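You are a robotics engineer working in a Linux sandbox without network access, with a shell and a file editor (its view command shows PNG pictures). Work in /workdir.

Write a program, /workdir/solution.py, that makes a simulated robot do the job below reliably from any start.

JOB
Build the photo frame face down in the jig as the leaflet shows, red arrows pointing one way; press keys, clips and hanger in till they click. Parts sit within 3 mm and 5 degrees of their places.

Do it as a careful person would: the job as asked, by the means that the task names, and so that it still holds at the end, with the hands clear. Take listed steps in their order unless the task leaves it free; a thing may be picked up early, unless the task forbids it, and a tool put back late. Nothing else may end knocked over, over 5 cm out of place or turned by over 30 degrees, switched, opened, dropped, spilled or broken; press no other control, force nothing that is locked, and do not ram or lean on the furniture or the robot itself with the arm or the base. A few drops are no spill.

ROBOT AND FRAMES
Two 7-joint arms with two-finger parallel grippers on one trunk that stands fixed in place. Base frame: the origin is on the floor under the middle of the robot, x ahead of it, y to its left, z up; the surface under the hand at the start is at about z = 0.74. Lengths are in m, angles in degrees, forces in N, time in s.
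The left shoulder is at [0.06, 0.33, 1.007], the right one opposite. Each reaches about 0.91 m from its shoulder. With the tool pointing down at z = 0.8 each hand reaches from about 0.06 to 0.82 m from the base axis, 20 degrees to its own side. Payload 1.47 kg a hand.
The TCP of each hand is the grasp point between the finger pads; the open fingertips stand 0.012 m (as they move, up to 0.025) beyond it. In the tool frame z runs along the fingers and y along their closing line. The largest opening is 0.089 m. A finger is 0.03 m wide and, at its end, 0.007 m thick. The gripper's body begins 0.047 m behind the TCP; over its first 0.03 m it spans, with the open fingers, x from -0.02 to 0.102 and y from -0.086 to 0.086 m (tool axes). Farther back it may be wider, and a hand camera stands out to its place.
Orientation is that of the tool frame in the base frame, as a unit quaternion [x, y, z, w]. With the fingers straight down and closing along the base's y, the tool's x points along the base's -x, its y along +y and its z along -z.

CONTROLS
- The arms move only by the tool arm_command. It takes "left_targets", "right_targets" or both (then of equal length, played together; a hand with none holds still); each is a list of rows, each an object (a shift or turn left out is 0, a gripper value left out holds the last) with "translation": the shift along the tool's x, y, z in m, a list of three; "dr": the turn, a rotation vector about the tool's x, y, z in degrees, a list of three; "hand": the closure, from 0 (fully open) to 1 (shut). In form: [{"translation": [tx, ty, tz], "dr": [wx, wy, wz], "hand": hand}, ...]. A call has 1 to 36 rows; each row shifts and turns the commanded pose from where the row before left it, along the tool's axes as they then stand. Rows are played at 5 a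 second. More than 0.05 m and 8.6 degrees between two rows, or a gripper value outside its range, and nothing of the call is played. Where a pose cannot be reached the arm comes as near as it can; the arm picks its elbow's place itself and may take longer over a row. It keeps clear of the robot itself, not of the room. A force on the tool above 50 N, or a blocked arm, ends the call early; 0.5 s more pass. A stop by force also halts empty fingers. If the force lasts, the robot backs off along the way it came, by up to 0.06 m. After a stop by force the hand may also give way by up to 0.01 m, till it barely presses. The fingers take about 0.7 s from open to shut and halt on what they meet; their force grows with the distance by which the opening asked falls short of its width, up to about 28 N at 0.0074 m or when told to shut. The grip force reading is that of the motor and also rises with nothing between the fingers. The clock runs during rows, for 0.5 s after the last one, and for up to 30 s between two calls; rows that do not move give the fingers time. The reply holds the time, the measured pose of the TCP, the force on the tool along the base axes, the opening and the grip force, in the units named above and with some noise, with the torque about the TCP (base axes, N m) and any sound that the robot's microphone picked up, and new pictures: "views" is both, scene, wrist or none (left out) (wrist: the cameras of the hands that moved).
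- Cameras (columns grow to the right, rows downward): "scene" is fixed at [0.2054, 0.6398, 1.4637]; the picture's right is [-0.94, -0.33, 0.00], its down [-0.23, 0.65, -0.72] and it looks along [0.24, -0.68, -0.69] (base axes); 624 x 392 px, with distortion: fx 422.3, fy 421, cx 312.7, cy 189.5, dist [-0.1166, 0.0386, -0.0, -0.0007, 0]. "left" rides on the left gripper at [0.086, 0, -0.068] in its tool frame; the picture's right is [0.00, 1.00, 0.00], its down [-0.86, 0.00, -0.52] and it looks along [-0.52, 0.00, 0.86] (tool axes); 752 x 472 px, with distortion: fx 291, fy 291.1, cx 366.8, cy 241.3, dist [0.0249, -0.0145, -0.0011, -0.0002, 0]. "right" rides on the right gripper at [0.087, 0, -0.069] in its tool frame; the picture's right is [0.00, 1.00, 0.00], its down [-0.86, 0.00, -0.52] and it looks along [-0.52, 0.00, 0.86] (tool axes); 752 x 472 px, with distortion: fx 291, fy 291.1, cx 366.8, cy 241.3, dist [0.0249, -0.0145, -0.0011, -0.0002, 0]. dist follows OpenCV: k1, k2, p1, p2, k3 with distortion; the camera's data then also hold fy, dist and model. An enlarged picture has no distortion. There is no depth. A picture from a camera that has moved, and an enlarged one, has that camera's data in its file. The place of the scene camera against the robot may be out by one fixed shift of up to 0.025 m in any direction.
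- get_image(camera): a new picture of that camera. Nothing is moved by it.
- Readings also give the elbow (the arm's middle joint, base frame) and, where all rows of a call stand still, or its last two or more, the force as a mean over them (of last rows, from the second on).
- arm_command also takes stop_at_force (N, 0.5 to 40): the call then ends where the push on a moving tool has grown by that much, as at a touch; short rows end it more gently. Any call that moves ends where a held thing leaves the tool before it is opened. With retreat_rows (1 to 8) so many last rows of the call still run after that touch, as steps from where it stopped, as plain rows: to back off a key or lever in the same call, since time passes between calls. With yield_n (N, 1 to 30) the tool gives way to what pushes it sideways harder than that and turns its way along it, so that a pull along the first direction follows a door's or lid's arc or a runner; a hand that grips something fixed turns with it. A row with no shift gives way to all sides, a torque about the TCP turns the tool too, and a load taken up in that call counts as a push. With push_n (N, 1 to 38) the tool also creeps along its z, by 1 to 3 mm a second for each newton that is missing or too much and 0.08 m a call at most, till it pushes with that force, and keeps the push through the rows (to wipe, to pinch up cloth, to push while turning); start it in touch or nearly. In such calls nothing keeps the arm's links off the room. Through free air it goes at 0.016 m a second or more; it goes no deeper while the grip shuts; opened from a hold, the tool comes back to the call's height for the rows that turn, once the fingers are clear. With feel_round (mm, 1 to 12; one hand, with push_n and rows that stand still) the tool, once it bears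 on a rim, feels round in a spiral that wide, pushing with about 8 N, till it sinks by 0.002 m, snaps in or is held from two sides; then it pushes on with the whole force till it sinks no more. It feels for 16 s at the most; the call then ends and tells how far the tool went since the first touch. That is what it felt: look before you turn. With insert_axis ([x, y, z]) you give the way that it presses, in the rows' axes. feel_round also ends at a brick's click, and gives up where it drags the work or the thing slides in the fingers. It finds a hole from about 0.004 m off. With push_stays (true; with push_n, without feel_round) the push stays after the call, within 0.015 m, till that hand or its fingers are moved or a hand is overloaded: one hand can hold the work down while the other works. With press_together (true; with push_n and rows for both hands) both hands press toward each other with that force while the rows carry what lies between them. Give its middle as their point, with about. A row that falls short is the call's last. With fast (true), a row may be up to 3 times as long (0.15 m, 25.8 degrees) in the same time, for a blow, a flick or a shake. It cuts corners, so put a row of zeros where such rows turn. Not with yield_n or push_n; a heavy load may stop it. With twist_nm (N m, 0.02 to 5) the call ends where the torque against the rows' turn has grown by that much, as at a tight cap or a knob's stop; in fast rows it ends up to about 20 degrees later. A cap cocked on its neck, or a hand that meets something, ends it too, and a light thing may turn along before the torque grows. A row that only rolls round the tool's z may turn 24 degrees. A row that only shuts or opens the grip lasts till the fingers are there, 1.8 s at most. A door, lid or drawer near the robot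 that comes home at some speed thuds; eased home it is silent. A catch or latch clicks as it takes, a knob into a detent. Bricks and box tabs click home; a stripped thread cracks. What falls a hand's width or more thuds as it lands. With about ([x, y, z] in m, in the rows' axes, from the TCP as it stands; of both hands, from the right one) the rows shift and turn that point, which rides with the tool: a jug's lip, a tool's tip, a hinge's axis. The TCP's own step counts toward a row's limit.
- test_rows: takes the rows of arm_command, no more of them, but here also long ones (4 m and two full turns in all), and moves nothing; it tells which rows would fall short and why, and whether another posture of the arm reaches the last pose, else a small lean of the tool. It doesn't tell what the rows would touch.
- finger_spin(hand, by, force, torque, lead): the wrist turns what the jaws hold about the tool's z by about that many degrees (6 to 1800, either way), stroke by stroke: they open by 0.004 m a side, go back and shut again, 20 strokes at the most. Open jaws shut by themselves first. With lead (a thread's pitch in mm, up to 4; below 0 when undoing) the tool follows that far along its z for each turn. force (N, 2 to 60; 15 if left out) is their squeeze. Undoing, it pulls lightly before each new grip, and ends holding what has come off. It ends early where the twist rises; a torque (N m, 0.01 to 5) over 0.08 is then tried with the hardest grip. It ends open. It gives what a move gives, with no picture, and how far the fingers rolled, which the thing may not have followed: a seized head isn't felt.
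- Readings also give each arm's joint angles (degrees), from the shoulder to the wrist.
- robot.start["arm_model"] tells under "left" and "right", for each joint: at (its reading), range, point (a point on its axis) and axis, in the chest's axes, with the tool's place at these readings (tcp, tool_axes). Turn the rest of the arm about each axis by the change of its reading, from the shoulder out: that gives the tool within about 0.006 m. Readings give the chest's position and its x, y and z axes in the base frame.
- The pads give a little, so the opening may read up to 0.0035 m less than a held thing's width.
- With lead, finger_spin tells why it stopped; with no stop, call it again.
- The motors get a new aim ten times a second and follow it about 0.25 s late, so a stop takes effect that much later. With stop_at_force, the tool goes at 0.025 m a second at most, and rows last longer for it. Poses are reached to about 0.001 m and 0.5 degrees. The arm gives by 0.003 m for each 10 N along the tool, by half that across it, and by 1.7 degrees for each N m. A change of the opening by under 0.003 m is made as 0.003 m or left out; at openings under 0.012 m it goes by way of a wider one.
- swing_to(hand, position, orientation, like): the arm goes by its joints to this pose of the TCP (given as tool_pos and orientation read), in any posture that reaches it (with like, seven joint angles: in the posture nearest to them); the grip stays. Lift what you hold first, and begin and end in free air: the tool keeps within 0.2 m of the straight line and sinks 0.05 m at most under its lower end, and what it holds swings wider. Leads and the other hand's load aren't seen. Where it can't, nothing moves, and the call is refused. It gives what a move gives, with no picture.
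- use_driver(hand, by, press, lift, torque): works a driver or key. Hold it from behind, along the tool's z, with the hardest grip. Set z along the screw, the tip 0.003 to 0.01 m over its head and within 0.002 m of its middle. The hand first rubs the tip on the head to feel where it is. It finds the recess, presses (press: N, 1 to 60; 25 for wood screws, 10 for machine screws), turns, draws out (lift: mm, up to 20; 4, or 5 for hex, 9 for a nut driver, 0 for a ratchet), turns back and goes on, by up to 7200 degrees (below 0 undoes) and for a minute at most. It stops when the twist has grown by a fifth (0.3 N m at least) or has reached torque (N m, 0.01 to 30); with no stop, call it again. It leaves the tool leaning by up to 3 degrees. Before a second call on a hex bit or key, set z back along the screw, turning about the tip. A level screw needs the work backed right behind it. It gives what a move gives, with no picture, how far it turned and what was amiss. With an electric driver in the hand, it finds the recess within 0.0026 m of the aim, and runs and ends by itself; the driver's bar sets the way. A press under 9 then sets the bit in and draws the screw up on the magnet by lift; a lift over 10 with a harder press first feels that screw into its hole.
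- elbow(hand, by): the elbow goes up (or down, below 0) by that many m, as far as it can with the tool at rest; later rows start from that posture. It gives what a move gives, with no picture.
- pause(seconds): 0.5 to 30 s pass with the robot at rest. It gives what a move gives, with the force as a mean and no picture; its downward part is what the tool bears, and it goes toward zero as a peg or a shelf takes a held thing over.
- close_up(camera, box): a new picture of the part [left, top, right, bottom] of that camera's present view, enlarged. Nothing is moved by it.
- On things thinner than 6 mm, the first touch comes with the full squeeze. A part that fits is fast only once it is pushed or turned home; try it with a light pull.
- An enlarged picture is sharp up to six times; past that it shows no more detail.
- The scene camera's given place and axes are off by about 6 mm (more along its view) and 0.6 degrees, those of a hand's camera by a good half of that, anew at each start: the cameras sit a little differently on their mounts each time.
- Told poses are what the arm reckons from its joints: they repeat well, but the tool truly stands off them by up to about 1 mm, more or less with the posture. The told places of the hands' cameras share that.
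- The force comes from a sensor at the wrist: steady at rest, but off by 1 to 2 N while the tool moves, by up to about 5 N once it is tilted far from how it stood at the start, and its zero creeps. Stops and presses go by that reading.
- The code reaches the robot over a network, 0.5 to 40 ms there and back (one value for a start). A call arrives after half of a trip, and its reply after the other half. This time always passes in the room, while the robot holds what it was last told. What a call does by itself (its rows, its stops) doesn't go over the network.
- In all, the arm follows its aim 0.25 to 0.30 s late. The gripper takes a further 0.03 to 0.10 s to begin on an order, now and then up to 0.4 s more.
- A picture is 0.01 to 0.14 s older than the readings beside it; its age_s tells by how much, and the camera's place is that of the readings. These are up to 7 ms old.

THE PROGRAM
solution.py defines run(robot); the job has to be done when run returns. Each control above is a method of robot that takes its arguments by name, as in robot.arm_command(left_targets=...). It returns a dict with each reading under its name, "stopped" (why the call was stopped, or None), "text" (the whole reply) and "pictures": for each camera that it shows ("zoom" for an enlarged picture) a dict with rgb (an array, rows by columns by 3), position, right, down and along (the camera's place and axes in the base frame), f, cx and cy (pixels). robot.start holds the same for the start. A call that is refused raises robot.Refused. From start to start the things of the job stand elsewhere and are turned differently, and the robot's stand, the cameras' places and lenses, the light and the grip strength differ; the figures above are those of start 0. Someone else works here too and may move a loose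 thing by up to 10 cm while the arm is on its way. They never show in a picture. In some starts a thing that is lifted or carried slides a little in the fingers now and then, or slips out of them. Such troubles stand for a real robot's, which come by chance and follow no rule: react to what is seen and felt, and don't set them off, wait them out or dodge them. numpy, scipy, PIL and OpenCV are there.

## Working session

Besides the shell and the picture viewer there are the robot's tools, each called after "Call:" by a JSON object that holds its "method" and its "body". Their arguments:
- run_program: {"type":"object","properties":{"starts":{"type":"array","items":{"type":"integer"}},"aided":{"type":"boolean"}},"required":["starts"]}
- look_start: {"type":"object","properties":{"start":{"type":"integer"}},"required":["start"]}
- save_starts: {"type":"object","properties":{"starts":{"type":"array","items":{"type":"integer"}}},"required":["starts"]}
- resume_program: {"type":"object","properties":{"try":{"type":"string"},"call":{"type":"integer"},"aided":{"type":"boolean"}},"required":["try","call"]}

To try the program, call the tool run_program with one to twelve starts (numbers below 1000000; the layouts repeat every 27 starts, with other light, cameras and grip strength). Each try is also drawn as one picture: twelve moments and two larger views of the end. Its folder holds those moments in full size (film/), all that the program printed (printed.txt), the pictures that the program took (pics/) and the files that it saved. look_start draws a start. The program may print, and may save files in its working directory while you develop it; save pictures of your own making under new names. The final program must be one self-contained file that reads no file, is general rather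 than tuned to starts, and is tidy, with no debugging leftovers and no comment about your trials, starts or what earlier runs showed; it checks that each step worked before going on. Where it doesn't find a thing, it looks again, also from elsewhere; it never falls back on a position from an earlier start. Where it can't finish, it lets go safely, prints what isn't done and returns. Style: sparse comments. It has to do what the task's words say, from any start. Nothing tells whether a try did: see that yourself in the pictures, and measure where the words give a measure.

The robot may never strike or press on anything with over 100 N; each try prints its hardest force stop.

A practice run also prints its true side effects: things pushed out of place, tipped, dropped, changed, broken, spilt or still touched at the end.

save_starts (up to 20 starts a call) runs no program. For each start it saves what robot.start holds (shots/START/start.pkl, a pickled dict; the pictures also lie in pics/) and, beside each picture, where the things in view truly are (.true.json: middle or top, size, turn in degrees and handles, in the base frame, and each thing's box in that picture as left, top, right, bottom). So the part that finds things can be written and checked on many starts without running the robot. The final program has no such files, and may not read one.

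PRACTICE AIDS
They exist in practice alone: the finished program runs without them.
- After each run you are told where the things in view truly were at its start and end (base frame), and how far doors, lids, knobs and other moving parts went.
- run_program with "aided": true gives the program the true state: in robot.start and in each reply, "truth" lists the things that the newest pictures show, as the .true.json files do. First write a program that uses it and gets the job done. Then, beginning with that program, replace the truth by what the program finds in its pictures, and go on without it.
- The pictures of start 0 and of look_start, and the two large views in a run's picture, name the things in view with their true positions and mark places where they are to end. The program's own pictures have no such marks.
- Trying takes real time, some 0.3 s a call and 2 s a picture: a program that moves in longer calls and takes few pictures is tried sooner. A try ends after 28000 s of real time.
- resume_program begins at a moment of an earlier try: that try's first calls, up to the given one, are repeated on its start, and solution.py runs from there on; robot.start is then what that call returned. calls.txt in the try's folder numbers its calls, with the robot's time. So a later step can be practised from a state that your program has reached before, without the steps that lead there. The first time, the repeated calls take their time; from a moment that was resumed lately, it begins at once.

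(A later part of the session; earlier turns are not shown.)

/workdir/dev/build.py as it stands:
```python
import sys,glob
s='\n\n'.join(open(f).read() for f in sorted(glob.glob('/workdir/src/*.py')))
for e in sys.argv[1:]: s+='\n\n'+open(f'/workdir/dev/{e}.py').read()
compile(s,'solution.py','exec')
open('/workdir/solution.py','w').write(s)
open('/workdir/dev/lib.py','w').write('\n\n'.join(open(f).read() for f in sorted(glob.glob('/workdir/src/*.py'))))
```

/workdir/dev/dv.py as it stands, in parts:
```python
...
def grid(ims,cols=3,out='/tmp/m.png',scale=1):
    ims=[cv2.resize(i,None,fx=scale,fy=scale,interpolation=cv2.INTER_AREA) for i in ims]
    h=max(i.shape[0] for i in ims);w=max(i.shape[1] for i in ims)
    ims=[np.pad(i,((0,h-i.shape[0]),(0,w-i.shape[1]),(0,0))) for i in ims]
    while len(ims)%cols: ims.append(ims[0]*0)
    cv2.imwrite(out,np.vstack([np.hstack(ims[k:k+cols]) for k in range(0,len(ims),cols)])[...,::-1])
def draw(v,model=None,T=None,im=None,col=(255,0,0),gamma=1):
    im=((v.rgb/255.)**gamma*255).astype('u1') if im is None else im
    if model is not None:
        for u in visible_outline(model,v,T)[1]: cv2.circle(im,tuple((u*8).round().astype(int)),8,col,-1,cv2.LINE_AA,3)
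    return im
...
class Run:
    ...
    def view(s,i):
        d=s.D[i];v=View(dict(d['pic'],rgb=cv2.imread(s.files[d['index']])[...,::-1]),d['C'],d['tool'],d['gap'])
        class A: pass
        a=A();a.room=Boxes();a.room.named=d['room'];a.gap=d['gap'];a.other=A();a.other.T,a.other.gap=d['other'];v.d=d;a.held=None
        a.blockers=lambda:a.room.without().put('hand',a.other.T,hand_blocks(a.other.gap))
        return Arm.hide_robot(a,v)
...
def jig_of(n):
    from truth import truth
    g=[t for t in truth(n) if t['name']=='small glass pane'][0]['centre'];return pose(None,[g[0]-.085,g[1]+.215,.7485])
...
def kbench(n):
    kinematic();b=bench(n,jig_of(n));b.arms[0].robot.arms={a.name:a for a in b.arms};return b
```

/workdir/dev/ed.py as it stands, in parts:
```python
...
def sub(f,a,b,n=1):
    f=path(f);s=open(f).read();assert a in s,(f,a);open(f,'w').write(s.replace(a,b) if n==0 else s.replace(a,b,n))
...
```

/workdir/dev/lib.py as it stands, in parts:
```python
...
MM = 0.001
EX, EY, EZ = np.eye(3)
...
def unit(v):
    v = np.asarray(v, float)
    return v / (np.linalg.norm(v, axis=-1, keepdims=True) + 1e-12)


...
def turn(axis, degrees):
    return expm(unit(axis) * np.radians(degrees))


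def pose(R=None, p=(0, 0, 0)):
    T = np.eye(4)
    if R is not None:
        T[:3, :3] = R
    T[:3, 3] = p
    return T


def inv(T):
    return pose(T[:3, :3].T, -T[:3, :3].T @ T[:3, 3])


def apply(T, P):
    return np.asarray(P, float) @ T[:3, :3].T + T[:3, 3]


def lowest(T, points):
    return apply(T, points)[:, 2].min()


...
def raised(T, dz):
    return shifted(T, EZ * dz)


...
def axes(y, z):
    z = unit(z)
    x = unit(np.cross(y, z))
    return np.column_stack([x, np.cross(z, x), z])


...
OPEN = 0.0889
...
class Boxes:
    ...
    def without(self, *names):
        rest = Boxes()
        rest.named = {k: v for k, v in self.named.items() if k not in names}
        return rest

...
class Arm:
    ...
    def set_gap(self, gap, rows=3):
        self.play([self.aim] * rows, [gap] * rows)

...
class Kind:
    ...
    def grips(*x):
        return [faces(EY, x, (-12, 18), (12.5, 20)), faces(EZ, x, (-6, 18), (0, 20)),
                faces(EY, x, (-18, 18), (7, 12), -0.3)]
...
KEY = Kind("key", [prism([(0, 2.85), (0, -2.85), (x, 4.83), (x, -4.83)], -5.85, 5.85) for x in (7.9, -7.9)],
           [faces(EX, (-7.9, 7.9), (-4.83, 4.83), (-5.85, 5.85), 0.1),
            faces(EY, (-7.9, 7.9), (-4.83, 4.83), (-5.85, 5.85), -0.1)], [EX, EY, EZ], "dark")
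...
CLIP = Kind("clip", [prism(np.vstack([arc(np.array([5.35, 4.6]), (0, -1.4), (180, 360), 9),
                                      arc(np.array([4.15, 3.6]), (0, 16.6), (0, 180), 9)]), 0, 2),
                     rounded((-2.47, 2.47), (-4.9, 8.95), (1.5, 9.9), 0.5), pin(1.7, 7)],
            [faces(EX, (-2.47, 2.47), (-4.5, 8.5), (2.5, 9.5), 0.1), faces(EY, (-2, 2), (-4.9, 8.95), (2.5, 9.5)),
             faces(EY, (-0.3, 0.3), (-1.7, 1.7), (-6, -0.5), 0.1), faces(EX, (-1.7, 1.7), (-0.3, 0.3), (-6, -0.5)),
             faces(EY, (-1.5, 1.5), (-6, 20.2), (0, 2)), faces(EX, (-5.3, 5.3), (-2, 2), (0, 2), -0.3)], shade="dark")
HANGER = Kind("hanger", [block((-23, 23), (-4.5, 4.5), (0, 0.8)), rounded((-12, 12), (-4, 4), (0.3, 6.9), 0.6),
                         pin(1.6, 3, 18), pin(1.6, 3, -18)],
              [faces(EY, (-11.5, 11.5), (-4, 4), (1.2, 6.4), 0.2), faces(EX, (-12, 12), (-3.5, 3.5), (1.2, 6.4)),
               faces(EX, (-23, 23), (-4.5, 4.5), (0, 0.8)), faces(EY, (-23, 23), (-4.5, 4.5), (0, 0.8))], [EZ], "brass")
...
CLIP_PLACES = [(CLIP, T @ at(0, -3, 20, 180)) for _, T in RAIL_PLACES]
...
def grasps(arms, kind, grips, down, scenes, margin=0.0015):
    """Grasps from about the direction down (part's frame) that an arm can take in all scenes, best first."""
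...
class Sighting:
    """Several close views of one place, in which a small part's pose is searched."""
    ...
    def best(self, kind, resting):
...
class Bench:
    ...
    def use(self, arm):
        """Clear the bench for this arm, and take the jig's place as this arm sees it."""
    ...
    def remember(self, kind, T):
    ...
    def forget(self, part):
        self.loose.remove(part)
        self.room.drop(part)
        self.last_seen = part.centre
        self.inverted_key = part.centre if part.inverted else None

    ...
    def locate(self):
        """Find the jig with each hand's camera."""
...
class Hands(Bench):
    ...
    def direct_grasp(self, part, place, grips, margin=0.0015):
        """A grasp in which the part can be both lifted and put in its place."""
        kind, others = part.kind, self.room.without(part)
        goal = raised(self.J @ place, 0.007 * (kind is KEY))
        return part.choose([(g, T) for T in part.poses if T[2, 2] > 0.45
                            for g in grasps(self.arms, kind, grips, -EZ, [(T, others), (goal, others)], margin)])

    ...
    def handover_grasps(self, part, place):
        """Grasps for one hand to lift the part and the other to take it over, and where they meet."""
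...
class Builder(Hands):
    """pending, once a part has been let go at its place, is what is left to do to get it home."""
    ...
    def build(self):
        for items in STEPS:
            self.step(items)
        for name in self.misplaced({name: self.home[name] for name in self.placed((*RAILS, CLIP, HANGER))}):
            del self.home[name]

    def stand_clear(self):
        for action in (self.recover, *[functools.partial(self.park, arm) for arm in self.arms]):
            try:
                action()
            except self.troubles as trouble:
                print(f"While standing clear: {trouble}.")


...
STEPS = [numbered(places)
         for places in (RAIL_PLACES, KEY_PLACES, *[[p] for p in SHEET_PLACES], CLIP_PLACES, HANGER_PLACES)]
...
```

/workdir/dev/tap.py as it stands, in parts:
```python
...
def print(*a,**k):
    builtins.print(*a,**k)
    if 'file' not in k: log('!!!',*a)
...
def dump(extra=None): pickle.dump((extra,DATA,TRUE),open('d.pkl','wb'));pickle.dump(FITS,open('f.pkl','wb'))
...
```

View /workdir/runs/053_start314/film.png

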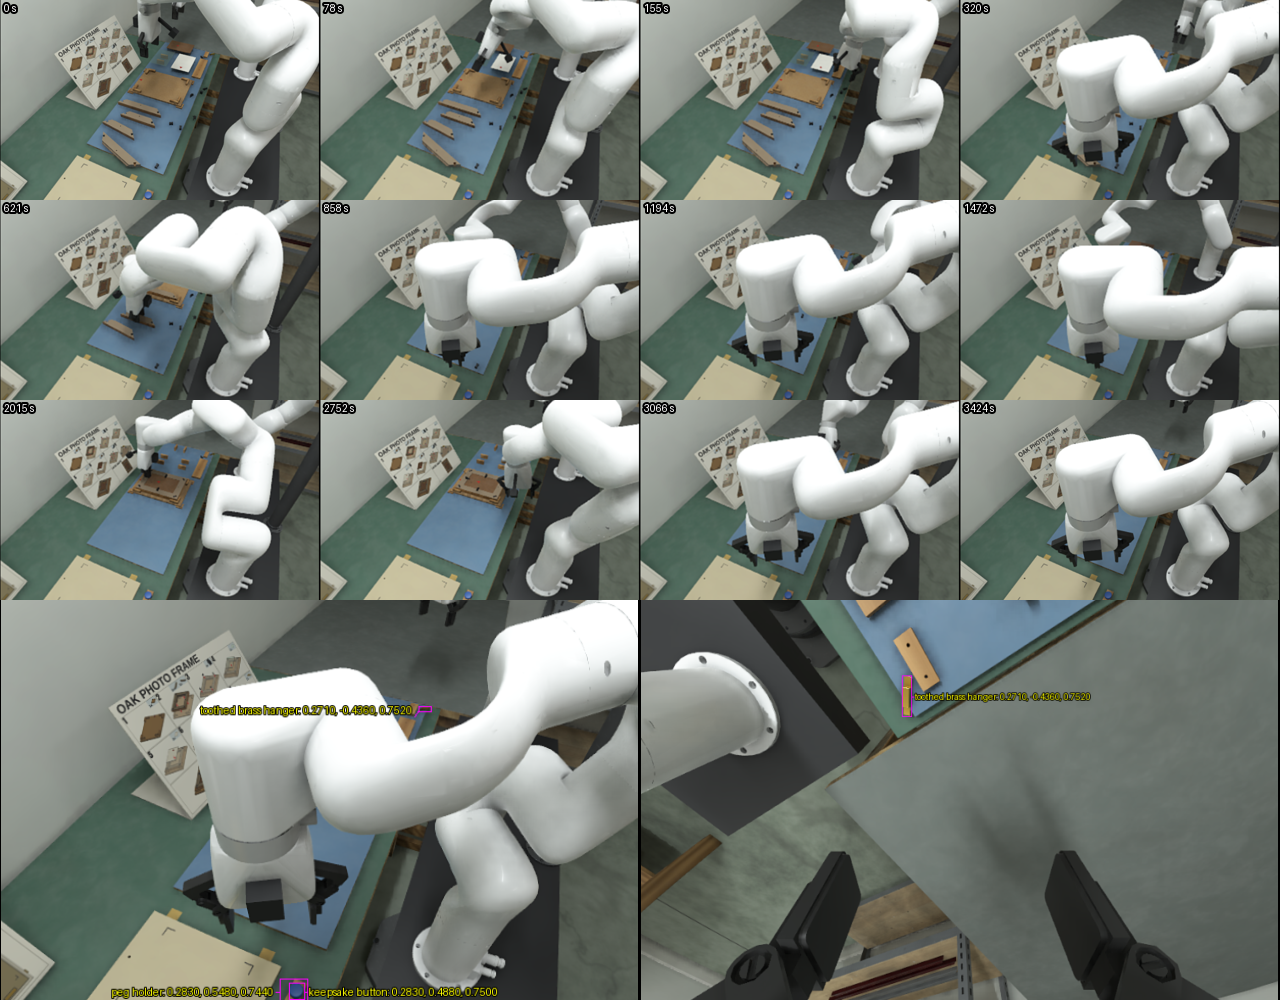

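```bash
cd /workdir/dev && cat ../src/f_find.py | sed -n 120,260p; sed -n 1,158p ../src/d_parts.py; cat > t2.py <<'EOF'
from dv import *
r=Run('053_start314');J=r.extra
I=[i for i,d in enumerate(r.D) if 1142<d['call']<=1175 or 1247<d['call']<=1257 or 1440<d['call']<=1451]
print([(i,r.D[i]['call']) for i in I])
grid([draw(r.view(i),gamma=.7) for i in I],4,scale=.5)
EOF
python3 t2.py
```

```text
    starts = []
    for yaw, pitch, roll in itertools.product((0, 180), range(-10, 11, 5), rolls):
        S = pose(R @ turn(EZ, yaw) @ turn(EY, pitch) @ turn(EX, roll), P) @ pose(None, -kind.middle)
        S, total = shifted(S, ray * (floor - lowest(S, kind.solid.points))), 0
        for view, field in zip(views, fields):
            X, n = model.outline(view, S, 14)
            edges, (u, v) = sample(field, view.project(apply(S, X) + shifts[:, None])), n.T
            total = total + np.einsum("ijk,kj->i", edges, [u * u - v * v, 2 * u * v]) / len(n)
        starts.append((shifted(S, shifts[total.argmax()]), total.max()))
    rounds, fits = reaches(views[0], P, 4, 3, 2, 1.2, 0.6, 0.6), []
    for S, _ in sorted(starts, key=lambda start: -start[1])[:10]:
        S, score = fit(model, views, S, (4, 4, 4, 6, 4, 3), rounds, frame=S, slack=0.4)
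        score *= in_full_view(model, views[0], S) * slots_shown(kind, views, S)
        fits.append((S, score * (0.96 if overturned else 1)))
    return best_of(fits)


def flat_poses(views, kinds, mat):
    """Rails or sheets that the views may show, as (score, kind, pose), the likeliest first."""
    found = []
    for kind in kinds:
        colour = {GLASS: None, PHOTO: paleness}.get(kind, warmth)
        for z in (-0.002,) if kind in RAILS else (0.025, 0):
            for T in flat_search(views[0], mat + z + kind.size[2], kind.rim, range(0, 360 if kind in RAILS else 180, 3),
                                 colour, 5 if kind in RAILS else 3, 0.003):
                T, score = fit_flat(kind, views, raised(T, -kind.size[2]))
                score *= slots_shown(kind, views, T) if kind in RAILS and len(views) > 1 else 1
                found.append((score * in_full_view(kind.model, views[0], T), kind, T))
    return sorted(found, key=lambda f: -f[0])


def leaflet_foot(view, J):
    """Where, behind the jig at J, the leaflet's pale lower edge stands on the table."""
    x, y, yaw = [a.ravel() for a in np.meshgrid(np.arange(160, 320, 2.5), np.arange(-150, 151, 10), np.arange(-20, 21))]
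    s, a = np.linspace(-210, 210, 29), np.radians(yaw)
    line = np.stack([x[:, None] - np.outer(np.sin(a), s), y[:, None] + np.outer(np.cos(a), s),
                     np.full((len(x), len(s)), -7)], -1)
    table, paper = [np.log(sample(view.smooth[..., 0], view.project(apply(J, (line + EX * d) * MM))) + 10)
                    for d in (-3, 3)]
    score = np.clip(paper - table, -0.5, 0.5).mean(1)
    best = score > score.max() - 0.003
    foot = J @ at(x[best].mean(), y[best].mean(), -7, yaw[best].mean())
    ends = view.project(apply(foot, np.outer([1, -1], EY * 0.22)))
    return foot if score.max() > 0.25 and ((ends > 0) & (ends < view.rgb.shape[1::-1])).all() else None


def spots(view, z, shade):
    """Small patches that stand out as a dark or a brass part would: (score, pixel) of each."""
    scale = 1 / view.pixels_per_mm(view.on_level(np.array(view.rgb.shape[1::-1]) / 2, z))
    rgb = cv2.resize(view.smooth, None, fx=scale, fy=scale, interpolation=cv2.INTER_AREA)
    sign, length = (-dullness(rgb), 41) if shade == "dark" else (2 * np.maximum(yellowness(rgb), 0.1), 65)
    sign = cv2.morphologyEx(cv2.medianBlur(sign, 3), cv2.MORPH_OPEN, disc(2 if shade == "dark" else 1))
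    ground = cv2.morphologyEx(sign, cv2.MORPH_OPEN, disc(11))
    for a in np.radians(np.arange(0, 180, 15)):
        line, end = np.zeros((length, length), np.uint8), np.round(np.array([np.cos(a), np.sin(a)]) * (length // 2))
        cv2.line(line, *[tuple((length // 2 + s * end).astype(int).tolist()) for s in (1, -1)], 1)
        ground = np.maximum(ground, cv2.morphologyEx(sign, cv2.MORPH_OPEN, line | line[::-1, ::-1]))
    score = cv2.GaussianBlur(np.minimum(sign - ground, 0.6), (0, 0), 3.5 if shade == "dark" else 5)
    found = []
    for row, column in np.argwhere((score == cv2.dilate(score, disc(9))) & (score > 0.07)):
        uv = (np.array([column, row]) + 0.5) / scale - 0.5
        patch = rgb[max(row - 3, 0):row + 4, max(column - 3, 0):column + 4]
        if shade == "dark":
            grey = ramp(-np.ptp(patch, axis=2) / (patch.max(2) + 40), -0.24, -0.12)
            likeness = np.mean(grey * ramp(-patch.max(2), -190, -140))
        else:
            likeness = ramp(np.percentile(yellowness(patch), 70), 0.2, 0.45)
        if view.shows(uv):
            found.append((float(score[row, column] * likeness), uv))
    return found


def attitudes(kind, resting):
    """Rotations to try: those in which the part rests on a level top, or all of them."""
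    if resting:
        downs = {KEY: [-EZ, EX, EY], CLIP: [-EZ, EZ, (0.96, 0.08, 0.28), (-0.96, 0.08, 0.28)],
                 HANGER: [-EZ, EZ, EY]}[kind]
    else:
        k = np.arange(90) + 0.5
        downs = np.array([turn(EZ, 137.5 * i) @ [np.sqrt(1 - z * z), 0, z] for i, z in zip(k, 1 - k / 45)])
        downs = downs[{KEY: (downs[:, 0] > -0.1) & (downs[:, 1] > -0.1), CLIP: np.abs(downs[:, 1]) < 0.9,
                       HANGER: (downs[:, 1] > -0.1) & (np.abs(downs[:, 0]) < 0.6)}[kind]]
    return [turn(EZ, yaw) @ axes(np.cross(down, (0.6, 0.7, 0.2)), -unit(down)).T
            for down in downs for yaw in range(0, 360, 8 if kind is HANGER else 15)]


class Sighting:
    """Several close views of one place, in which a small part's pose is searched."""
    HALF, PER_MM, FINE = 24, 1.5, 5

    def __init__(self, views, P, shade):
        self.views, self.P = views, P
        self.radius = int((17 if shade == "dark" else 26) * self.PER_MM)
        steps = np.arange(-10, 10.1, 0.8) * MM
        self.offsets = np.stack(np.meshgrid(steps, steps, steps), -1).reshape(-1, 3)
        self.scenes, self.cells, self.scales = [], [], []
        n = 2 * (self.radius + self.HALF) + 1
        line = (np.arange(n * self.FINE) + 0.5) / self.FINE - n / 2
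        for view in views:
            scale, centre = self.PER_MM / view.pixels_per_mm(P), view.project(P)
            uv = centre + np.dstack(np.meshgrid(line, line)) / scale
            rgb = sample(view.smooth, uv)
            if shade == "dark":
                region = ramp(-np.ptp(rgb, axis=2) / (rgb.max(2) + 30), -0.19, -0.1) * ramp(-rgb.max(2), -190, -140)
            else:
                region = np.maximum(ramp(yellowness(rgb), 0.15, 0.35), 0.7 * ramp(rgb[..., :2].min(2), 235, 250))
            scene = np.dstack([3 * colour_edges(rgb), 0.25 * (region - 0.6)]) * view.shows(uv)[..., None]
            cell = np.clip(np.round((view.project(P + self.offsets) - centre) * scale) + self.HALF, 0, 2 * self.HALF)
            self.scenes.append(shrunk(scene.astype(np.float32), self.FINE))
            self.cells.append((cell @ [1, 2 * self.HALF + 1]).astype(int))
            self.scales.append(scale)

    def match(self, kind, R):
        T, total = pose(R, self.P - R @ kind.middle), 0
        for view, scene, cells, scale in zip(self.views, self.scenes, self.cells, self.scales):
            shape, centre = np.zeros((4 * self.radius + 2,) * 2, np.float32), view.project(self.P)
            for P in kind.solid.placed(T):
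                uv = (view.project(P) - centre) * 2 * scale + 2 * self.radius + 0.5
                cv2.fillConvexPoly(shape, cv2.convexHull(np.round(uv * 8).astype(np.int32)), 1, shift=3)
            shape = shrunk(shape, 2, 0.3)
            pattern = np.dstack([edge_field(shape, 0.5), shape])
            total = total + cv2.matchTemplate(scene, pattern, cv2.TM_CCORR).ravel()[cells]
        return total.max(), shifted(T, self.offsets[total.argmax()])

    def best(self, kind, resting):
        matches = sorted((self.match(kind, R) for R in attitudes(kind, resting)), key=lambda m: -m[0])
        tried, best = [], (None, 0)
        for _, T in matches:
            if any(angle(T @ twin, other) < 20 for twin in kind.twins for other in tried):
                continue
            tried.append(T)
            per_mm = self.views[0].pixels_per_mm(self.P)
            rounds = reaches(self.views[0], self.P, 1.8, 1.3, 0.9, 0.6, 0.35, 0.2)
            T, score = fit(kind.model, self.views, T, (3, 3, 3, 15, 15, 15), rounds, within=0.15 * per_mm)
            shown = 1 - np.mean([view.blockers.hide(view.eye, apply(T, kind.solid.points)) for view in self.views])
            best = best_of([best, (T, score * ramp(shown, 0.3, 0.6))])
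            if best[1] > 0.92 or len(tried) == (5 if resting else 10):
                break
        return best
# ---------------------------------------------------------------- the kit (sizes in mm)

def at(x=0, y=0, z=0, yaw=0):
    return pose(turn(EZ, yaw), np.array([x, y, z]) * MM)


def arc(radius, centre=(0, 0), span=(0, 330), count=12):
    a = np.radians(np.linspace(*span, count))
    return np.column_stack([np.cos(a), np.sin(a)]) * radius + centre


def level(outline, z):
    return ring(np.column_stack([outline, np.full(len(outline), z)]) * MM)


def oblong(x, y):
    return np.array([[x[0], y[0]], [x[1], y[0]], [x[1], y[1]], [x[0], y[1]]], float)


def rounded(x, y, z, radius):
    spans = np.array([x, y, z], float)
    return np.vstack([block(*(spans + np.outer(1 - keep, [radius, -radius]))) for keep in np.eye(3)])


def pin(radius, length, x=0):
    return np.vstack([prism(arc(radius, (x, 0)), 1 - length, 0), prism(arc(radius / 2, (x, 0)), -length, -1)])


def quarters(P):
    return [P * [i, j, 1] for i in (1, -1) for j in (1, -1)]


def surface(P, step):
    points = []
    for a, b, c in P[ConvexHull(P).simplices]:
        n = int(np.ceil(max(norm(b - a), norm(c - a), norm(c - b)) / step))
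        u, v = np.array([(i, j) for i in range(n + 1) for j in range(n + 1 - i)]).T[:, :, None] / n
        points.append(a + u * (b - a) + v * (c - a))
    points = np.vstack(points)
    return np.vstack([P, points[np.unique(np.round(points / step), axis=0, return_index=True)[1]]])


class Grip:
    """A way to close on the points P along an axis; patch is what the pads can bear on."""

    def __init__(self, axis, P, worth=0.0):
        self.axis, self.width, self.worth = axis, np.ptp(P @ axis), worth
        self.patch = P - np.outer(P @ axis - (P @ axis).min() - self.width / 2, axis)
        self.centre = self.patch.mean(0)


def faces(axis, x, y, z, worth=0.0):
    """The grip on those two faces of a block that lie across the axis."""
    grip = Grip(axis, block(x, y, z), worth)
    grip.patch = skin(grip.patch.round(7), max(0.001, np.ptp(grip.patch) / 60))
    return grip


class Kind:
    """A kind of part; twins are the turns that leave it looking the same; passing, the grips to give and take it."""

    def __init__(self, name, pieces, grips=(), twins=(), shade=None, edges=None, boxes=None):
        self.name, self.grips, self.shade = name, grips, shade
        self.passing = grips, grips[:1]
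        self.solid = Solid(pieces, shade)
        self.model = self.solid if edges is None else Wire(np.vstack(edges), shade)
        self.rim = None if edges is None else edges[0][:, 0, :2] / MM
        self.boxes = boxes or pieces
        self.twins = [np.eye(4)] + [pose(turn(axis, 180)) for axis in twins]
        self.middle = (self.solid.points.min(0) + self.solid.points.max(0)) / 2
        self.size = np.ptp(self.solid.points, axis=0)
        self.skin = np.vstack([surface(P, 0.003 if edges else 0.001) for P in self.solid.pieces])


def rail_kind(name, half):
    def mitred(*profile):
        return np.array([(s * (half - 18 + y), y, z) for y, z in profile for s in (1, -1)]) * MM

    def grips(*x):
        return [faces(EY, x, (-12, 18), (12.5, 20)), faces(EZ, x, (-6, 18), (0, 20)),
                faces(EY, x, (-18, 18), (7, 12), -0.3)]
    along, across = np.array([[1, 1], [-1, 1]]) / np.sqrt(2)
    notch = np.array([-3.33 * along, -5.3 * along + 8.2 * across, 5.3 * along + 8.2 * across, 3.33 * along])
    end = np.vstack([(half - 30, -12), notch + (half - 15, 3), (half, 18)])
    pieces = [mitred((-12, 3), (-7, 0), (16.8, 0), (18, 1.2), (18, 20), (-12, 20)),
              mitred((-18, 6.5), (-12, 3), (-12, 12), (-18, 12))]
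    strips = [((-12, -6), (4, 20)), ((-18, -12), (7, 12))] + [((y, y + 8), (0, 20)) for y in (-6, 2, 10)]
    kind = Kind(name, pieces, grips(31 - half, half - 31),
                edges=[level(np.vstack([end, end[::-1] * [-1, 1]]), 20), level(arc(1.9, (0, -3)), 20)],
                boxes=[mitred(*oblong(y, z)) for y, z in strips])
    ends = grips(-48, -20) + grips(20, 48)
    kind.passing = ends, ends[::3]
    return kind


def sheet_kind(name, thickness, arrow=None, holes=(), shade=None):
    edges = [oblong((-76, 76), (-51, 51))] + [arc(1.85, hole) for hole in holes]
    if arrow is not None:
        edges.append([(arrow + 8, 0), (arrow - 8, 8), (arrow - 8, -8)])
    kind = Kind(name, [block((-76, 76), (-51, 51), (0, thickness))], twins=[EZ] if arrow is None else [],
                shade=shade, edges=[level(e, thickness) for e in edges])
    kind.arrow = arrow
    return kind


def landmarks(segments):
    """Holes count threefold, as no other edge can be taken for theirs."""
    holes = segments[norm(segments[:, 0] - segments[:, 1]) < 0.0012]
    return Wire(np.vstack([segments, holes, holes]))


LONG_RAIL, SHORT_RAIL = rail_kind("long rail", 107), rail_kind("short rail", 82)
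GLASS, PHOTO = sheet_kind("glass", 2, shade="clear"), sheet_kind("photo", 2, 55)
BACK = sheet_kind("back", 3.5, 23, [(50.5, 18), (50.5, -18)])
KEY = Kind("key", [prism([(0, 2.85), (0, -2.85), (x, 4.83), (x, -4.83)], -5.85, 5.85) for x in (7.9, -7.9)],
           [faces(EX, (-7.9, 7.9), (-4.83, 4.83), (-5.85, 5.85), 0.1),
            faces(EY, (-7.9, 7.9), (-4.83, 4.83), (-5.85, 5.85), -0.1)], [EX, EY, EZ], "dark")
KEY.grips[1].patch = KEY.grips[1].patch[np.abs(KEY.grips[1].patch[:, 0]) > 0.0075]
CLIP = Kind("clip", [prism(np.vstack([arc(np.array([5.35, 4.6]), (0, -1.4), (180, 360), 9),
                                      arc(np.array([4.15, 3.6]), (0, 16.6), (0, 180), 9)]), 0, 2),
                     rounded((-2.47, 2.47), (-4.9, 8.95), (1.5, 9.9), 0.5), pin(1.7, 7)],
            [faces(EX, (-2.47, 2.47), (-4.5, 8.5), (2.5, 9.5), 0.1), faces(EY, (-2, 2), (-4.9, 8.95), (2.5, 9.5)),
             faces(EY, (-0.3, 0.3), (-1.7, 1.7), (-6, -0.5), 0.1), faces(EX, (-1.7, 1.7), (-0.3, 0.3), (-6, -0.5)),
             faces(EY, (-1.5, 1.5), (-6, 20.2), (0, 2)), faces(EX, (-5.3, 5.3), (-2, 2), (0, 2), -0.3)], shade="dark")
HANGER = Kind("hanger", [block((-23, 23), (-4.5, 4.5), (0, 0.8)), rounded((-12, 12), (-4, 4), (0.3, 6.9), 0.6),
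                         pin(1.6, 3, 18), pin(1.6, 3, -18)],
              [faces(EY, (-11.5, 11.5), (-4, 4), (1.2, 6.4), 0.2), faces(EX, (-12, 12), (-3.5, 3.5), (1.2, 6.4)),
               faces(EX, (-23, 23), (-4.5, 4.5), (0, 0.8)), faces(EY, (-23, 23), (-4.5, 4.5), (0, 0.8))], [EZ], "brass")
RAILS, SHEETS, SMALL = (LONG_RAIL, SHORT_RAIL), (GLASS, PHOTO, BACK), (KEY, CLIP, HANGER)

# Places in the jig's frame (on the mat under its middle, x along its arrow), in the leaflet's order.
RAIL_PLACES = [(LONG_RAIL, at(0, -64, 10, 180)), (LONG_RAIL, at(0, 64, 10, 0)),
               (SHORT_RAIL, at(89, 0, 10, -90)), (SHORT_RAIL, at(-89, 0, 10, 90))]
KEY_PLACES = [(KEY, at(92 * i, 67 * j, 24, -45 * i * j)) for i in (1, -1) for j in (-1, 1)]
SHEET_PLACES = [(GLASS, at(z=22)), (PHOTO, at(z=24)), (BACK, at(z=26))]
CLIP_PLACES = [(CLIP, T @ at(0, -3, 20, 180)) for _, T in RAIL_PLACES]
HANGER_PLACES = [(HANGER, at(50.5, 0, 29.5, 90))]
FRAME_EDGES = landmarks(np.vstack([apply(T, kind.model.segments) for kind, T in RAIL_PLACES]))
BACK_MARKS = landmarks(apply(SHEET_PLACES[2][1], BACK.model.segments[4:]))

JIG_BLOCKS = (quarters(block((107.35, 117.4), (50.3, 92.4), (10, 22)))
              + quarters(block((75.3, 107.4), (82.35, 92.4), (10, 22))))
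JIG_EDGES = Wire(np.vstack(quarters(np.array([
    [[110.4, 50.3, 22], [110.4, 82, 22]], [[117.4, 50.3, 22], [117.4, 92.4, 22]],
    [[107.35, 50.3, 19], [107.35, 82, 19]], [[110.4, 50.3, 22], [117.4, 50.3, 22]],
    [[75.3, 85.4, 22], [107, 85.4, 22]], [[75.3, 92.4, 22], [117.4, 92.4, 22]],
    [[75.3, 82.35, 19], [107, 82.35, 19]], [[75.3, 85.4, 22], [75.3, 92.4, 22]]]) * MM)))
MAT, MAT_THICKNESS = ((-180, 150), (-430, 430)), 8.5
JIG_PLATE = (-132, 132), (-97, 97)
HOLDERS = [((-164, -116), (-319, -135.5)), ((-152, -128), (-410, -350))]
RESTS = {GLASS: at(85, -215, 25, 90), PHOTO: at(-45, -215, 25, 90), BACK: at(25, -370, 25, 0)}
GROUND = [block((-700, 900), (-1500, 1500), (-200, -MAT_THICKNESS)), block(*MAT, (-50, 0))]
BARS = [apply(T, block((25 * s, 34.5 * s), (-21.5, 21.5), (-27, 0))) for T in RESTS.values() for s in (1, -1)]
STOPS = quarters(block((132, 143), (70, 108), (-20, 10))) + quarters(block((105, 143), (97, 108), (-20, 10)))
FIXTURES = [block(*plate, (-20, 10)) for plate in [JIG_PLATE] + HOLDERS] + JIG_BLOCKS + STOPS + BARS
STORES = {kind: np.array([x, y, 5]) * MM for kind, (x, y) in {
    LONG_RAIL: (0, 270), SHORT_RAIL: (0, 270), KEY: (-100, 250), GLASS: (85, -215), PHOTO: (-45, -215),
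    BACK: (25, -370), CLIP: (-110, -230), HANGER: (-110, -350)}.items()}
[(180, 1145), (181, 1148), (182, 1152), (183, 1155), (184, 1158), (185, 1162), (186, 1166), (187, 1169), (188, 1172), (189, 1175), (210, 1250), (211, 1253), (212, 1257), (261, 1443), (262, 1447), (263, 1451)]
```

View /tmp/m.png

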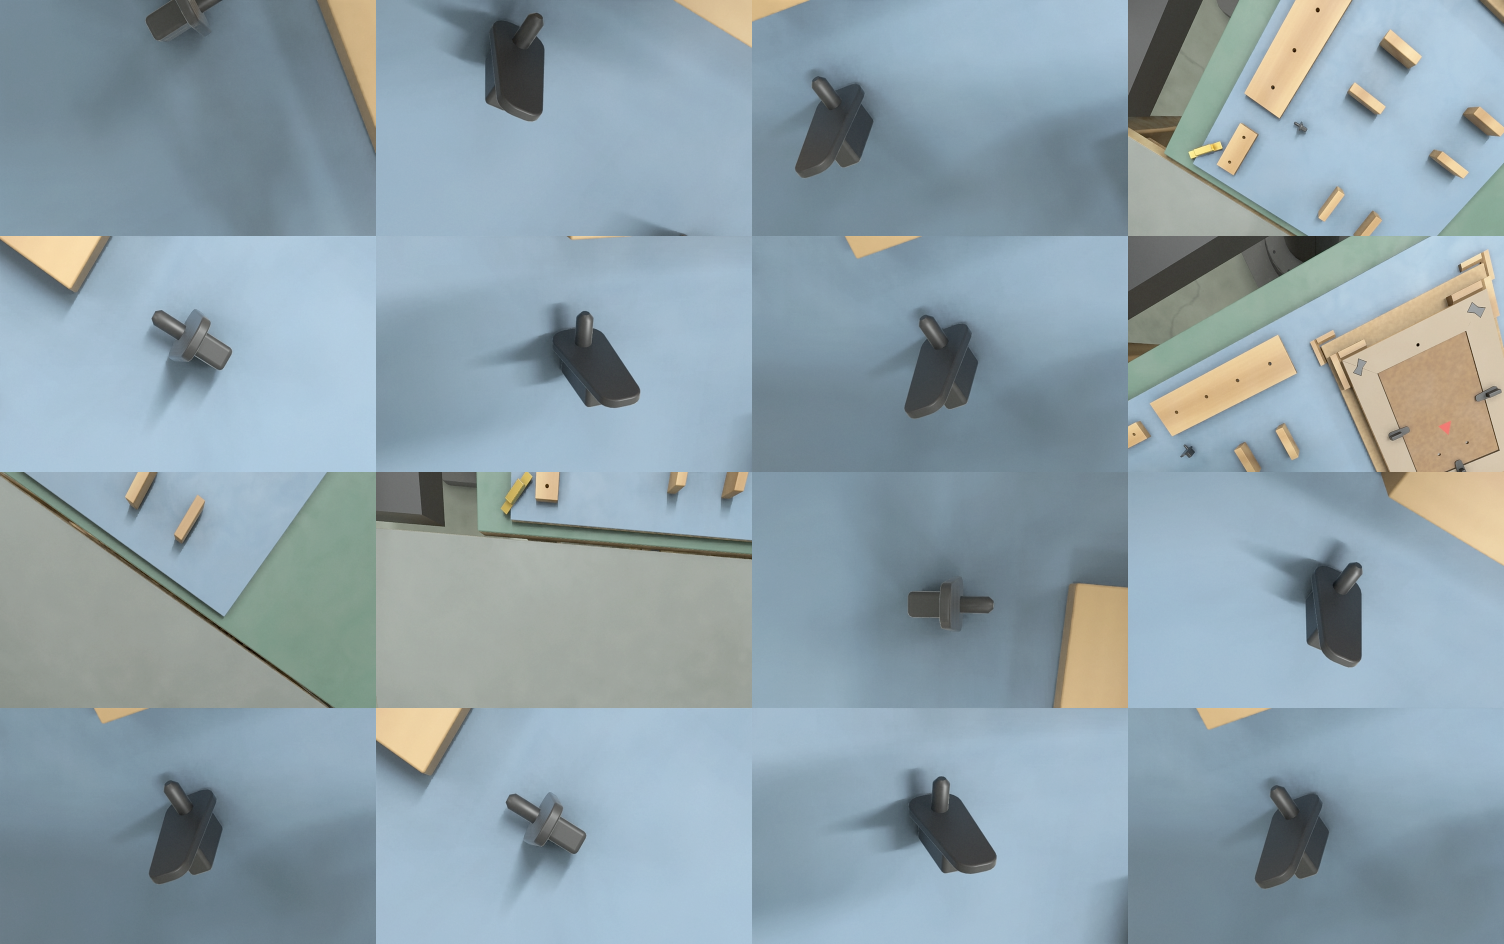

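```bash
cd /workdir/dev && python3 - <<'EOF'
from ed import *
sub('f_find','''        downs = {KEY: [-EZ, EX, EY], CLIP: [-EZ, EZ, (0.96, 0.08, 0.28), (-0.96, 0.08, 0.28)],
                 HANGER: [-EZ, EZ, EY]}[kind]''','''        downs = {KEY: [-EZ, EX, EY], HANGER: [-EZ, EZ, EY],
                 CLIP: [-EZ, EZ, (0.96, 0.08, 0.28), (-0.96, 0.08, 0.28), (0, -0.99, 0.14)]}[kind]''')
EOF
cd .. && python3 dev/build.py tap && cd dev && cat k4.py; cat ../src/e_grasp.py; cat > t2.py <<'EOF'
from dv import *
import time
r=Run('053_start314');J=r.extra;ims=[]
for I,P in (((184,185,186),(-89,-316,4)),((210,211,212),(-88,-316,4)),((261,262,263),(-87,-311,4)),((180,181,182),(-81,-295,4))):
    vs=[r.view(i) for i in I];s=Sighting(vs,apply(J,np.array(P)*MM),'dark')
    for kind in (KEY,CLIP):
        t=time.time();T,sc=s.best(kind,True);print(kind.name,round(sc,2),T is not None and (apply(inv(J)@T,kind.middle)*1000,T[2,:3]),round(time.time()-t,1))
    if T is not None: ims+=[draw(v,CLIP.model,T,gamma=.7) for v in vs]
    if I[0]==184: pickle.dump((J,T),open('/tmp/heel.pkl','wb'))
grid(ims,3,scale=.5)
EOF
python3 t2.py
```

```text
from dv import *
import time
js={}
for n in range(27): js.setdefault(tuple((jig_of(n)[:2,3]*100).round()),n)
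rng=np.random.default_rng(int(sys.argv[1]))
for n in list(js.values())[int(sys.argv[1])::2]:
    b=kbench(n);b.home.update(STEPS[0]);b.use(b.arms[0]);out=[]
    for kind,places,downs in ((KEY,KEY_PLACES,[EX,EY,EZ]),(CLIP,CLIP_PLACES,[EZ,(0.96,0.08,0.28),(-0.96,0.08,0.28)]),(HANGER,HANGER_PLACES,[-EZ,EZ,EY])):
        if kind is CLIP:
            for it in STEPS[1:5]: b.home.update(it)
        if kind is HANGER: b.home.update(STEPS[5])
        b.use(b.arms[0])
        for down in downs:
            s=''
            for _,place in places:
                R=turn(EZ,rng.uniform(0,360))@axes(np.cross(down,(.6,.7,.2)),-unit(down)).T
                T=b.J@pose(R,[np.clip(.4-b.J[0,3],-.135,0),.14,0]);T=raised(T,b.J[2,3]-lowest(T,kind.solid.points))
                p=b.remember(kind,T)
                if kind is KEY and down is EZ: p.twins=[t for t in KEY.twins if t[2,2]>0]
                if b.direct_grasp(p,place,kind.grips[:2]): s+='d'
                elif kind is KEY and (g:=b.slanting_grasp(p)): s+='s%.0f'%(-10*g.G[2,2])
                elif (h:=b.handover_grasps(p,place)): s+='h' if h[0].worth>0 else 'w'
                else: s+='X'
                b.forget(p)
            out.append(s)
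    print(n,(b.J[:2,3]*1000).round(),*out,flush=True)
# ---------------------------------------------------------------- ways to hold a part

SPARE = 0.0055


class Grasp:
    """The tool's pose G in the part's frame, with the width between the pads."""

    def __init__(self, G, width, worth, arm=None):
        self.G, self.width, self.worth, self.arm = G, width, worth, arm
        self.opening = width + SPARE


def pad_places(kind, grip, R):
    """Places of the TCP, with the tool's axes R, at which the pads bear on the grip; and their worth."""
    patch, body = (grip.patch - grip.centre) @ R, (kind.skin - grip.centre) @ R
    proud = body[np.abs(body[:, 1]) > grip.width / 2 + 0.00035]
    reach = np.abs(patch[:, 0]).max() + HALF_FINGER
    step, in_sight, standoff = (0.001, -0.006, 0.001) if kind in SMALL else (0.005, 0, 0.0022)
    places, worths = [np.zeros((0, 3))], [np.zeros(0)]
    for x in np.arange(-(reach // step), reach // step + 1) * step:
        inside = HALF_FINGER - np.abs(patch[:, 0] - x)
        if inside.max() < 0.002:
            continue
        under = patch[inside > 0, 2]
        stop = proud[np.abs(proud[:, 0] - x) < HALF_FINGER + 0.0018, 2].min(initial=1) - standoff
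        tips = np.arange(min(stop, under.max() + 0.004), under.min() + 0.002, -0.0006)
        depth = np.minimum(inside, tips[:, None] - patch[:, 2])
        held = ramp(depth, 0, 0.002) + 1e-9
        weight = held / held.sum(1, keepdims=True)
        spread = np.sqrt(np.abs(weight @ norm(patch) ** 2 - norm(weight @ patch) ** 2))
        worths.append(grip.worth + 1.5 * ramp(depth.max(1), 0.001, 0.005) + 0.4 * held.mean(1)
                      + 0.5 * ramp(spread, 0, 0.006) - 8 * abs(x - in_sight))
        places.append(grip.centre + (x * EX + np.outer(tips - fingertip(grip.width), EZ)) @ R.T)
    order = np.argsort(-np.concatenate(worths), kind="stable")
    return np.vstack(places)[order], np.concatenate(worths)[order]


def best_grasp(kind, grip, R, scenes, margin):
    """The best grasp with the tool's axes R that keeps clear in all scenes: (part's pose, obstacles)."""
    places, worths = pad_places(kind, grip, R)
    wide, thick = 0.015 + margin, (grip.width + SPARE) / 2 + 0.006 + margin
    soles = np.array([[x, side * y, fingertip(grip.width)] for x in np.linspace(-wide, wide, 7)
                      for y in np.linspace(grip.width / 2, thick, 3) for side in (1, -1)]) @ R.T
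    refused = np.full((1, 3), np.inf)
    for i in range(0, np.sum(worths > 0.7), 100):
        points = (places[i:i + 100, None] + soles).reshape(-1, 3)
        free = np.all([boxes.distance(apply(T, points), 0.002) > 0.0009 for T, boxes in scenes], 0)
        for k in i + np.flatnonzero(free.reshape(-1, len(soles)).all(1)):
            if norm(refused - places[k]).min() > 0.002 and worths[k] > 0.7:
                grasp = Grasp(pose(R, places[k]), grip.width, worths[k])
                if all(hand_room(boxes, T @ grasp.G, gap) > 0.0005
                       for T, boxes in scenes for gap in (grasp.opening, grip.width)):
                    return grasp
                refused = np.vstack([refused, places[k]])
                if len(refused) > 30:
                    return None
    return None


def grasps(arms, kind, grips, down, scenes, margin=0.0015):
    """Grasps from about the direction down (part's frame) that an arm can take in all scenes, best first."""
    found, ideal = [], 0
    for lean in sorted(range(-40, 41, 10), key=abs):
        if found and max(g.worth for g in found) > ideal - 0.012 * abs(lean) - 0.25:
            break
        for grip, flip in itertools.product(grips, (1, -1)):
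            if abs(grip.axis @ down) > 0.72:
                continue
            R = axes(flip * grip.axis, down - grip.axis * (grip.axis @ down)) @ turn(EY, lean)
            slope = min(-(T[:3, :3] @ R)[2, 2] for T, _ in scenes)
            grasp = best_grasp(kind, grip, R, scenes, margin) if slope > 0.64 else None
            if grasp is None:
                continue
            tools = [T @ grasp.G for T, _ in scenes]
            for arm in [a for a in arms if a.reluctance(tools[0]) < np.inf]:
                postures = [arm.posture_for([T, backed(T, 0.06), raised(T, 0.06)]) for T in tools]
                if all(q is not None and arm.links_clear(q) for q in postures):
                    strain = sum(map(arm.strain, postures))
                    cost = 0.012 * abs(lean) + 1 - slope + 0.5 * strain + arm.reluctance(tools[0])
                    found.append(Grasp(grasp.G, grip.width, grasp.worth - cost, arm))
                    ideal = max(ideal, grasp.worth)
    return sorted(found, key=lambda g: -g.worth)


def rough_grips(kind, T):
    """Level grips on the whole part, whatever faces they meet."""
    points = np.vstack([kind.solid.points, kind.skin[::len(kind.skin) // 150]])
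    grips = [Grip(turn(EZ, yaw)[:, 0] @ T[:3, :3], points) for yaw in range(0, 180, 15)]
    for grip, before, after in zip(grips, np.roll(grips, 1), np.roll(grips, -1)):
        grip.worth = -15 * grip.width - 60 * abs(before.width - after.width)
    return [grip for grip in grips if grip.width < 0.05]
key 0.31 (array([ -86.91, -316.17,    6.11]), array([-1.  ,  0.06, -0.04])) 0.7
clip 0.9 (array([ -91.23, -313.2 ,   13.91]), array([ 0.  ,  0.99, -0.12])) 1.0
key 0.3 (array([ -91.06, -312.15,   12.36]), array([-0.99,  0.05, -0.09])) 0.7
clip 0.89 (array([ -91.14, -313.07,   13.91]), array([ 0.01,  0.99, -0.12])) 1.1
key 0.29 (array([ -92.6 , -313.78,   14.76]), array([-1.  ,  0.04,  0.04])) 0.8
clip 0.9 (array([ -91.09, -313.15,   14.11]), array([-0.  ,  0.99, -0.12])) 1.1
key 0.14 (array([ -87.77, -304.39,   12.11]), array([ 0.03, -0.03,  1.  ])) 0.6
clip 0.19 (array([ -93.09, -304.86,   18.07]), array([-0.92,  0.26, -0.3 ])) 0.9
```

```bash
cd /workdir/dev && cat > k5.py <<'EOF'
from dv import *
import time
js={}
for n in range(27): js.setdefault(tuple((jig_of(n)[:2,3]*100).round()),n)
rng=np.random.default_rng(int(sys.argv[1]))
for n in list(js.values())[int(sys.argv[1])::2]:
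    b=kbench(n);out=[]
    for it in STEPS[:5]: b.home.update(it)
    b.use(b.arms[0]);kind=CLIP;down=(0,-.99,.14)
    for _,place in CLIP_PLACES:
        R=turn(EZ,rng.uniform(0,360))@axes(np.cross(down,(.6,.7,.2)),-unit(down)).T
        T=b.J@pose(R,[-.09,rng.choice([.2,-.315]),0]);T=raised(T,b.J[2,3]-lowest(T,kind.solid.points))
        p=b.remember(kind,T)
        if b.direct_grasp(p,place,kind.grips[:2]): s='d'
        elif (h:=b.handover_grasps(p,place)): s=f'h(w{h[0].width*1000:.1f} {h[0].worth:.1f} z{h[0].G[:3,2].round(1)} / w{h[1].width*1000:.1f} {h[1].worth:.1f})'
        else:
            g=grasps(b.arms,kind,kind.grips,-p.T[2,:3],[(p.T,b.room.without(p))]);s='X'+(f'(w{g[0].width*1000:.1f} z{g[0].G[:3,2].round(1)})' if g else '')
        b.forget(p);out.append(s)
    print(n,(b.J[:2,3]*1000).round(),*out,flush=True)
EOF
(timeout 500 python3 k5.py 0 > /tmp/k5_0.txt 2>&1 & timeout 500 python3 k5.py 1 > /tmp/k5_1.txt 2>&1; wait); cat /tmp/k5_?.txt; cat e18.py e23.py
```

```text
0 [545. -82.] X(w10.6 z[ 0.  -1.   0.1]) h(w3.4 0.7 z[ 0.  -1.   0.1] / w4.9 2.0) h(w3.4 0.8 z[ 0.  -1.   0.1] / w4.9 1.9) h(w3.4 0.8 z[ 0.  -1.   0.1] / w4.9 2.0)
2 [445. -82.] X(w10.6 z[ 0.  -1.   0.1]) X(w10.6 z[ 0.  -1.   0.1]) h(w3.4 0.9 z[ 0.  -1.   0.1] / w4.9 2.0) h(w3.4 0.8 z[ 0.  -1.   0.1] / w4.9 2.0)
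4 [645.  18.] h(w3.4 0.8 z[ 0.  -1.   0.1] / w4.9 1.9) h(w3.4 0.8 z[ 0.  -1.   0.1] / w4.9 1.6) h(w3.4 0.7 z[ 0.  -1.   0.1] / w4.9 1.3) X(w10.6 z[ 0.  -1.   0.1])
6 [ 445. -132.] h(w3.4 0.8 z[ 0.  -1.   0.1] / w4.9 2.0) h(w3.4 0.7 z[ 0.  -1.   0.1] / w4.9 2.0) h(w3.4 0.8 z[ 0.  -1.   0.1] / w4.9 2.0) X(w10.6 z[ 0.  -1.   0.1])
10 [495. -82.] X(w10.6 z[ 0.  -1.   0.1]) h(w3.4 0.8 z[ 0.  -1.   0.1] / w4.9 2.0) h(w3.4 0.8 z[ 0.  -1.   0.1] / w4.9 2.0) X(w10.6 z[ 0.  -1.   0.1])
15 [445. -32.] X(w10.6 z[ 0.  -1.   0.1]) h(w3.4 0.8 z[ 0.  -1.   0.1] / w4.9 2.0) X(w10.6 z[ 0.  -1.   0.1]) h(w3.4 0.8 z[ 0.  -1.   0.1] / w4.9 2.0)
1 [495. -32.] X(w10.6 z[ 0.  -1.   0.1]) h(w3.4 0.8 z[ 0.  -1.   0.1] / w4.9 2.0) h(w3.4 0.8 z[ 0.  -1.   0.1] / w4.9 2.0) h(w3.4 0.9 z[ 0.  -1.   0.1] / w4.9 2.0)
3 [595. -32.] h(w3.4 0.8 z[ 0.  -1.   0.1] / w4.9 2.0) h(w3.4 0.8 z[ 0.  -1.   0.1] / w4.9 1.9) h(w3.4 0.8 z[ 0.  -1.   0.1] / w4.9 1.6) X(w10.6 z[ 0.  -1.   0.1])
5 [595.  68.] h(w3.4 0.8 z[ 0.  -1.   0.1] / w4.9 1.9) h(w3.4 0.8 z[ 0.  -1.   0.1] / w4.9 2.0) h(w3.4 0.8 z[ 0.  -1.   0.1] / w4.9 1.9) h(w3.4 0.8 z[ 0.  -1.   0.1] / w4.9 2.0)
9 [595. -82.] h(w3.4 0.7 z[ 0.  -1.   0.1] / w4.9 1.6) h(w3.4 0.8 z[ 0.  -1.   0.1] / w4.9 1.9) h(w3.4 0.8 z[ 0.  -1.   0.1] / w4.9 1.9) h(w3.4 0.8 z[ 0.  -1.   0.1] / w4.9 2.0)
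14 [545. -32.] h(w3.4 0.8 z[ 0.  -1.   0.1] / w4.9 2.0) X(w10.6 z[ 0.  -1.   0.1]) h(w3.4 0.8 z[ 0.  -1.   0.1] / w4.9 1.9) h(w3.4 0.8 z[ 0.  -1.   0.1] / w4.9 2.0)
20 [395. -32.] h(w3.4 0.7 z[ 0.  -1.   0.1] / w4.9 2.0) h(w3.4 0.7 z[ 0.  -1.   0.1] / w4.9 2.0) h(w3.4 0.8 z[ 0.  -1.   0.1] / w4.9 2.0) h(w3.4 0.6 z[ 0.  -1.   0.1] / w4.9 2.0)
def _run(robot):
    CAP[0]=robot.start['time']+1200
    b=Builder(robot);b.home.update(STEPS[0]);b.home.update(list(STEPS[1].items())[:2])
    b.unpressed={n:T for n,(k,T) in list(STEPS[1].items())[:2]}
    b.locate();b.stocked=True
    for k in (GLASS,PHOTO,BACK,KEY): b.find(k,1)
    b.pending=functools.partial(b.draw_key,KEY_PLACES[2][1])
    b.step(STEPS[1]);print(list(b.home),b.unpressed)
def _run(robot):
    CAP[0]=robot.start['time']+700
    b=Builder(robot);b.home.update(list(STEPS[0].items())[:1]);b.locate();b.stocked=True
    b.last_seen=apply(b.J,[-.049,.001,.014])
    b.step(dict(list(STEPS[0].items())[:2]));print(list(b.home))
```

```bash
cd /workdir && sed -n 515,530p runs/053_start314/log.txt | cut -c1-200; sed -n 1138,1146p runs/053_start314/calls.txt; cat > dev/e24.py <<'EOF'
def _run(robot):
    CAP[0]=robot.start['time']+1200
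    b=Builder(robot)
    for it in STEPS[:5]: b.home.update(it)
    b.home.update(list(STEPS[5].items())[:3])
    b.arms[1].set_gap(OPEN,4)
    b.locate();b.stocked=True
    b.last_seen=apply(b.J,[-.081,-.295,.004])
    b.build();b.stand_clear();print(list(b.home))
EOF
python3 dev/build.py tap e24
```

```text
> gather #1124 clip 1 [-110. -230.    5.]
> direct_grasp #1124 <clip [-119. -344.    6.] up [-0.96 -0.08 -0.27] > T[-86.  -0.  30.] [<<run_path>.Grip object at 0x7f98d040b070> <<run_path>.Grip object at 0x7f98d0f2b530>] 0.003
> direct_grasp #1124 <clip [-119. -344.    6.] up [-0.96 -0.08 -0.27] > T[-86.  -0.  30.] [<<run_path>.Grip object at 0x7f98d040b070> <<run_path>.Grip object at 0x7f98d0f2b530>]
> handover_grasps #1124 <clip [-119. -344.    6.] up [-0.96 -0.08 -0.27] > T[-86.  -0.  30.]
< handover_grasps [<G right w3.4 0.59 z[0.96 0.   0.27] in[18.13  0.   20.92]> <G left w4.9 2.01 z[ 0.  0. -1.] in[ 4.    0.   27.41]> T[476. -34. 847.]] 0.3s
> pick #1124 <clip [-119. -344.    6.] up [-0.96 -0.08 -0.27] > <G right w3.4 0.59 z[0.96 0.   0.27] in[18.13  0.   20.92]>
 fit183 clip [v178 v179] 0.96 [ 0.54  0.53 -0.88] [ 0.52 -1.38 -0.35] 
 # 1135 r  [3.5] [ 342.2 -361.1  775.6] [0.2, 1.7, 0.4] 0.0099 
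 shut 0.0031 [0.8 1.3 0.1]
 # 1139 r  [12] [ 341.6 -361.6  783.3] [0.2, 1.5, -0.2] 0.0031 
> hand_over #1140 <G right w3.4 0.59 z[0.96 0.   0.27] in[18.13  0.   20.92]> <G left w4.9 2.01 z[ 0.  0. -1.] in[ 4.    0.   27.41]> T[476. -34. 847.]
 # 1141 r  [] [ 363.9 -310.6  823.3] [0.2, 1.4, 0.0] 0.0 stopped in row 8 (right hand): the held thing left the tool
!!! Looking again: the clip slipped out.
> inspect_small #1142 [ -81. -295.    4.] dark
< inspect_small None 19.2s
> gather #1152 clip 1 [ -81. -295.    4.]
1138 2054.4 s arm_command
1139 2057.9 s arm_command
1140 2059.5 s arm_command
1141 2061.5 s arm_command
1142 2062.5 s pause
1143 2064.3 s arm_command
1144 2065.3 s pause
1145 2065.3 s close_up
1146 2067.3 s arm_command
```

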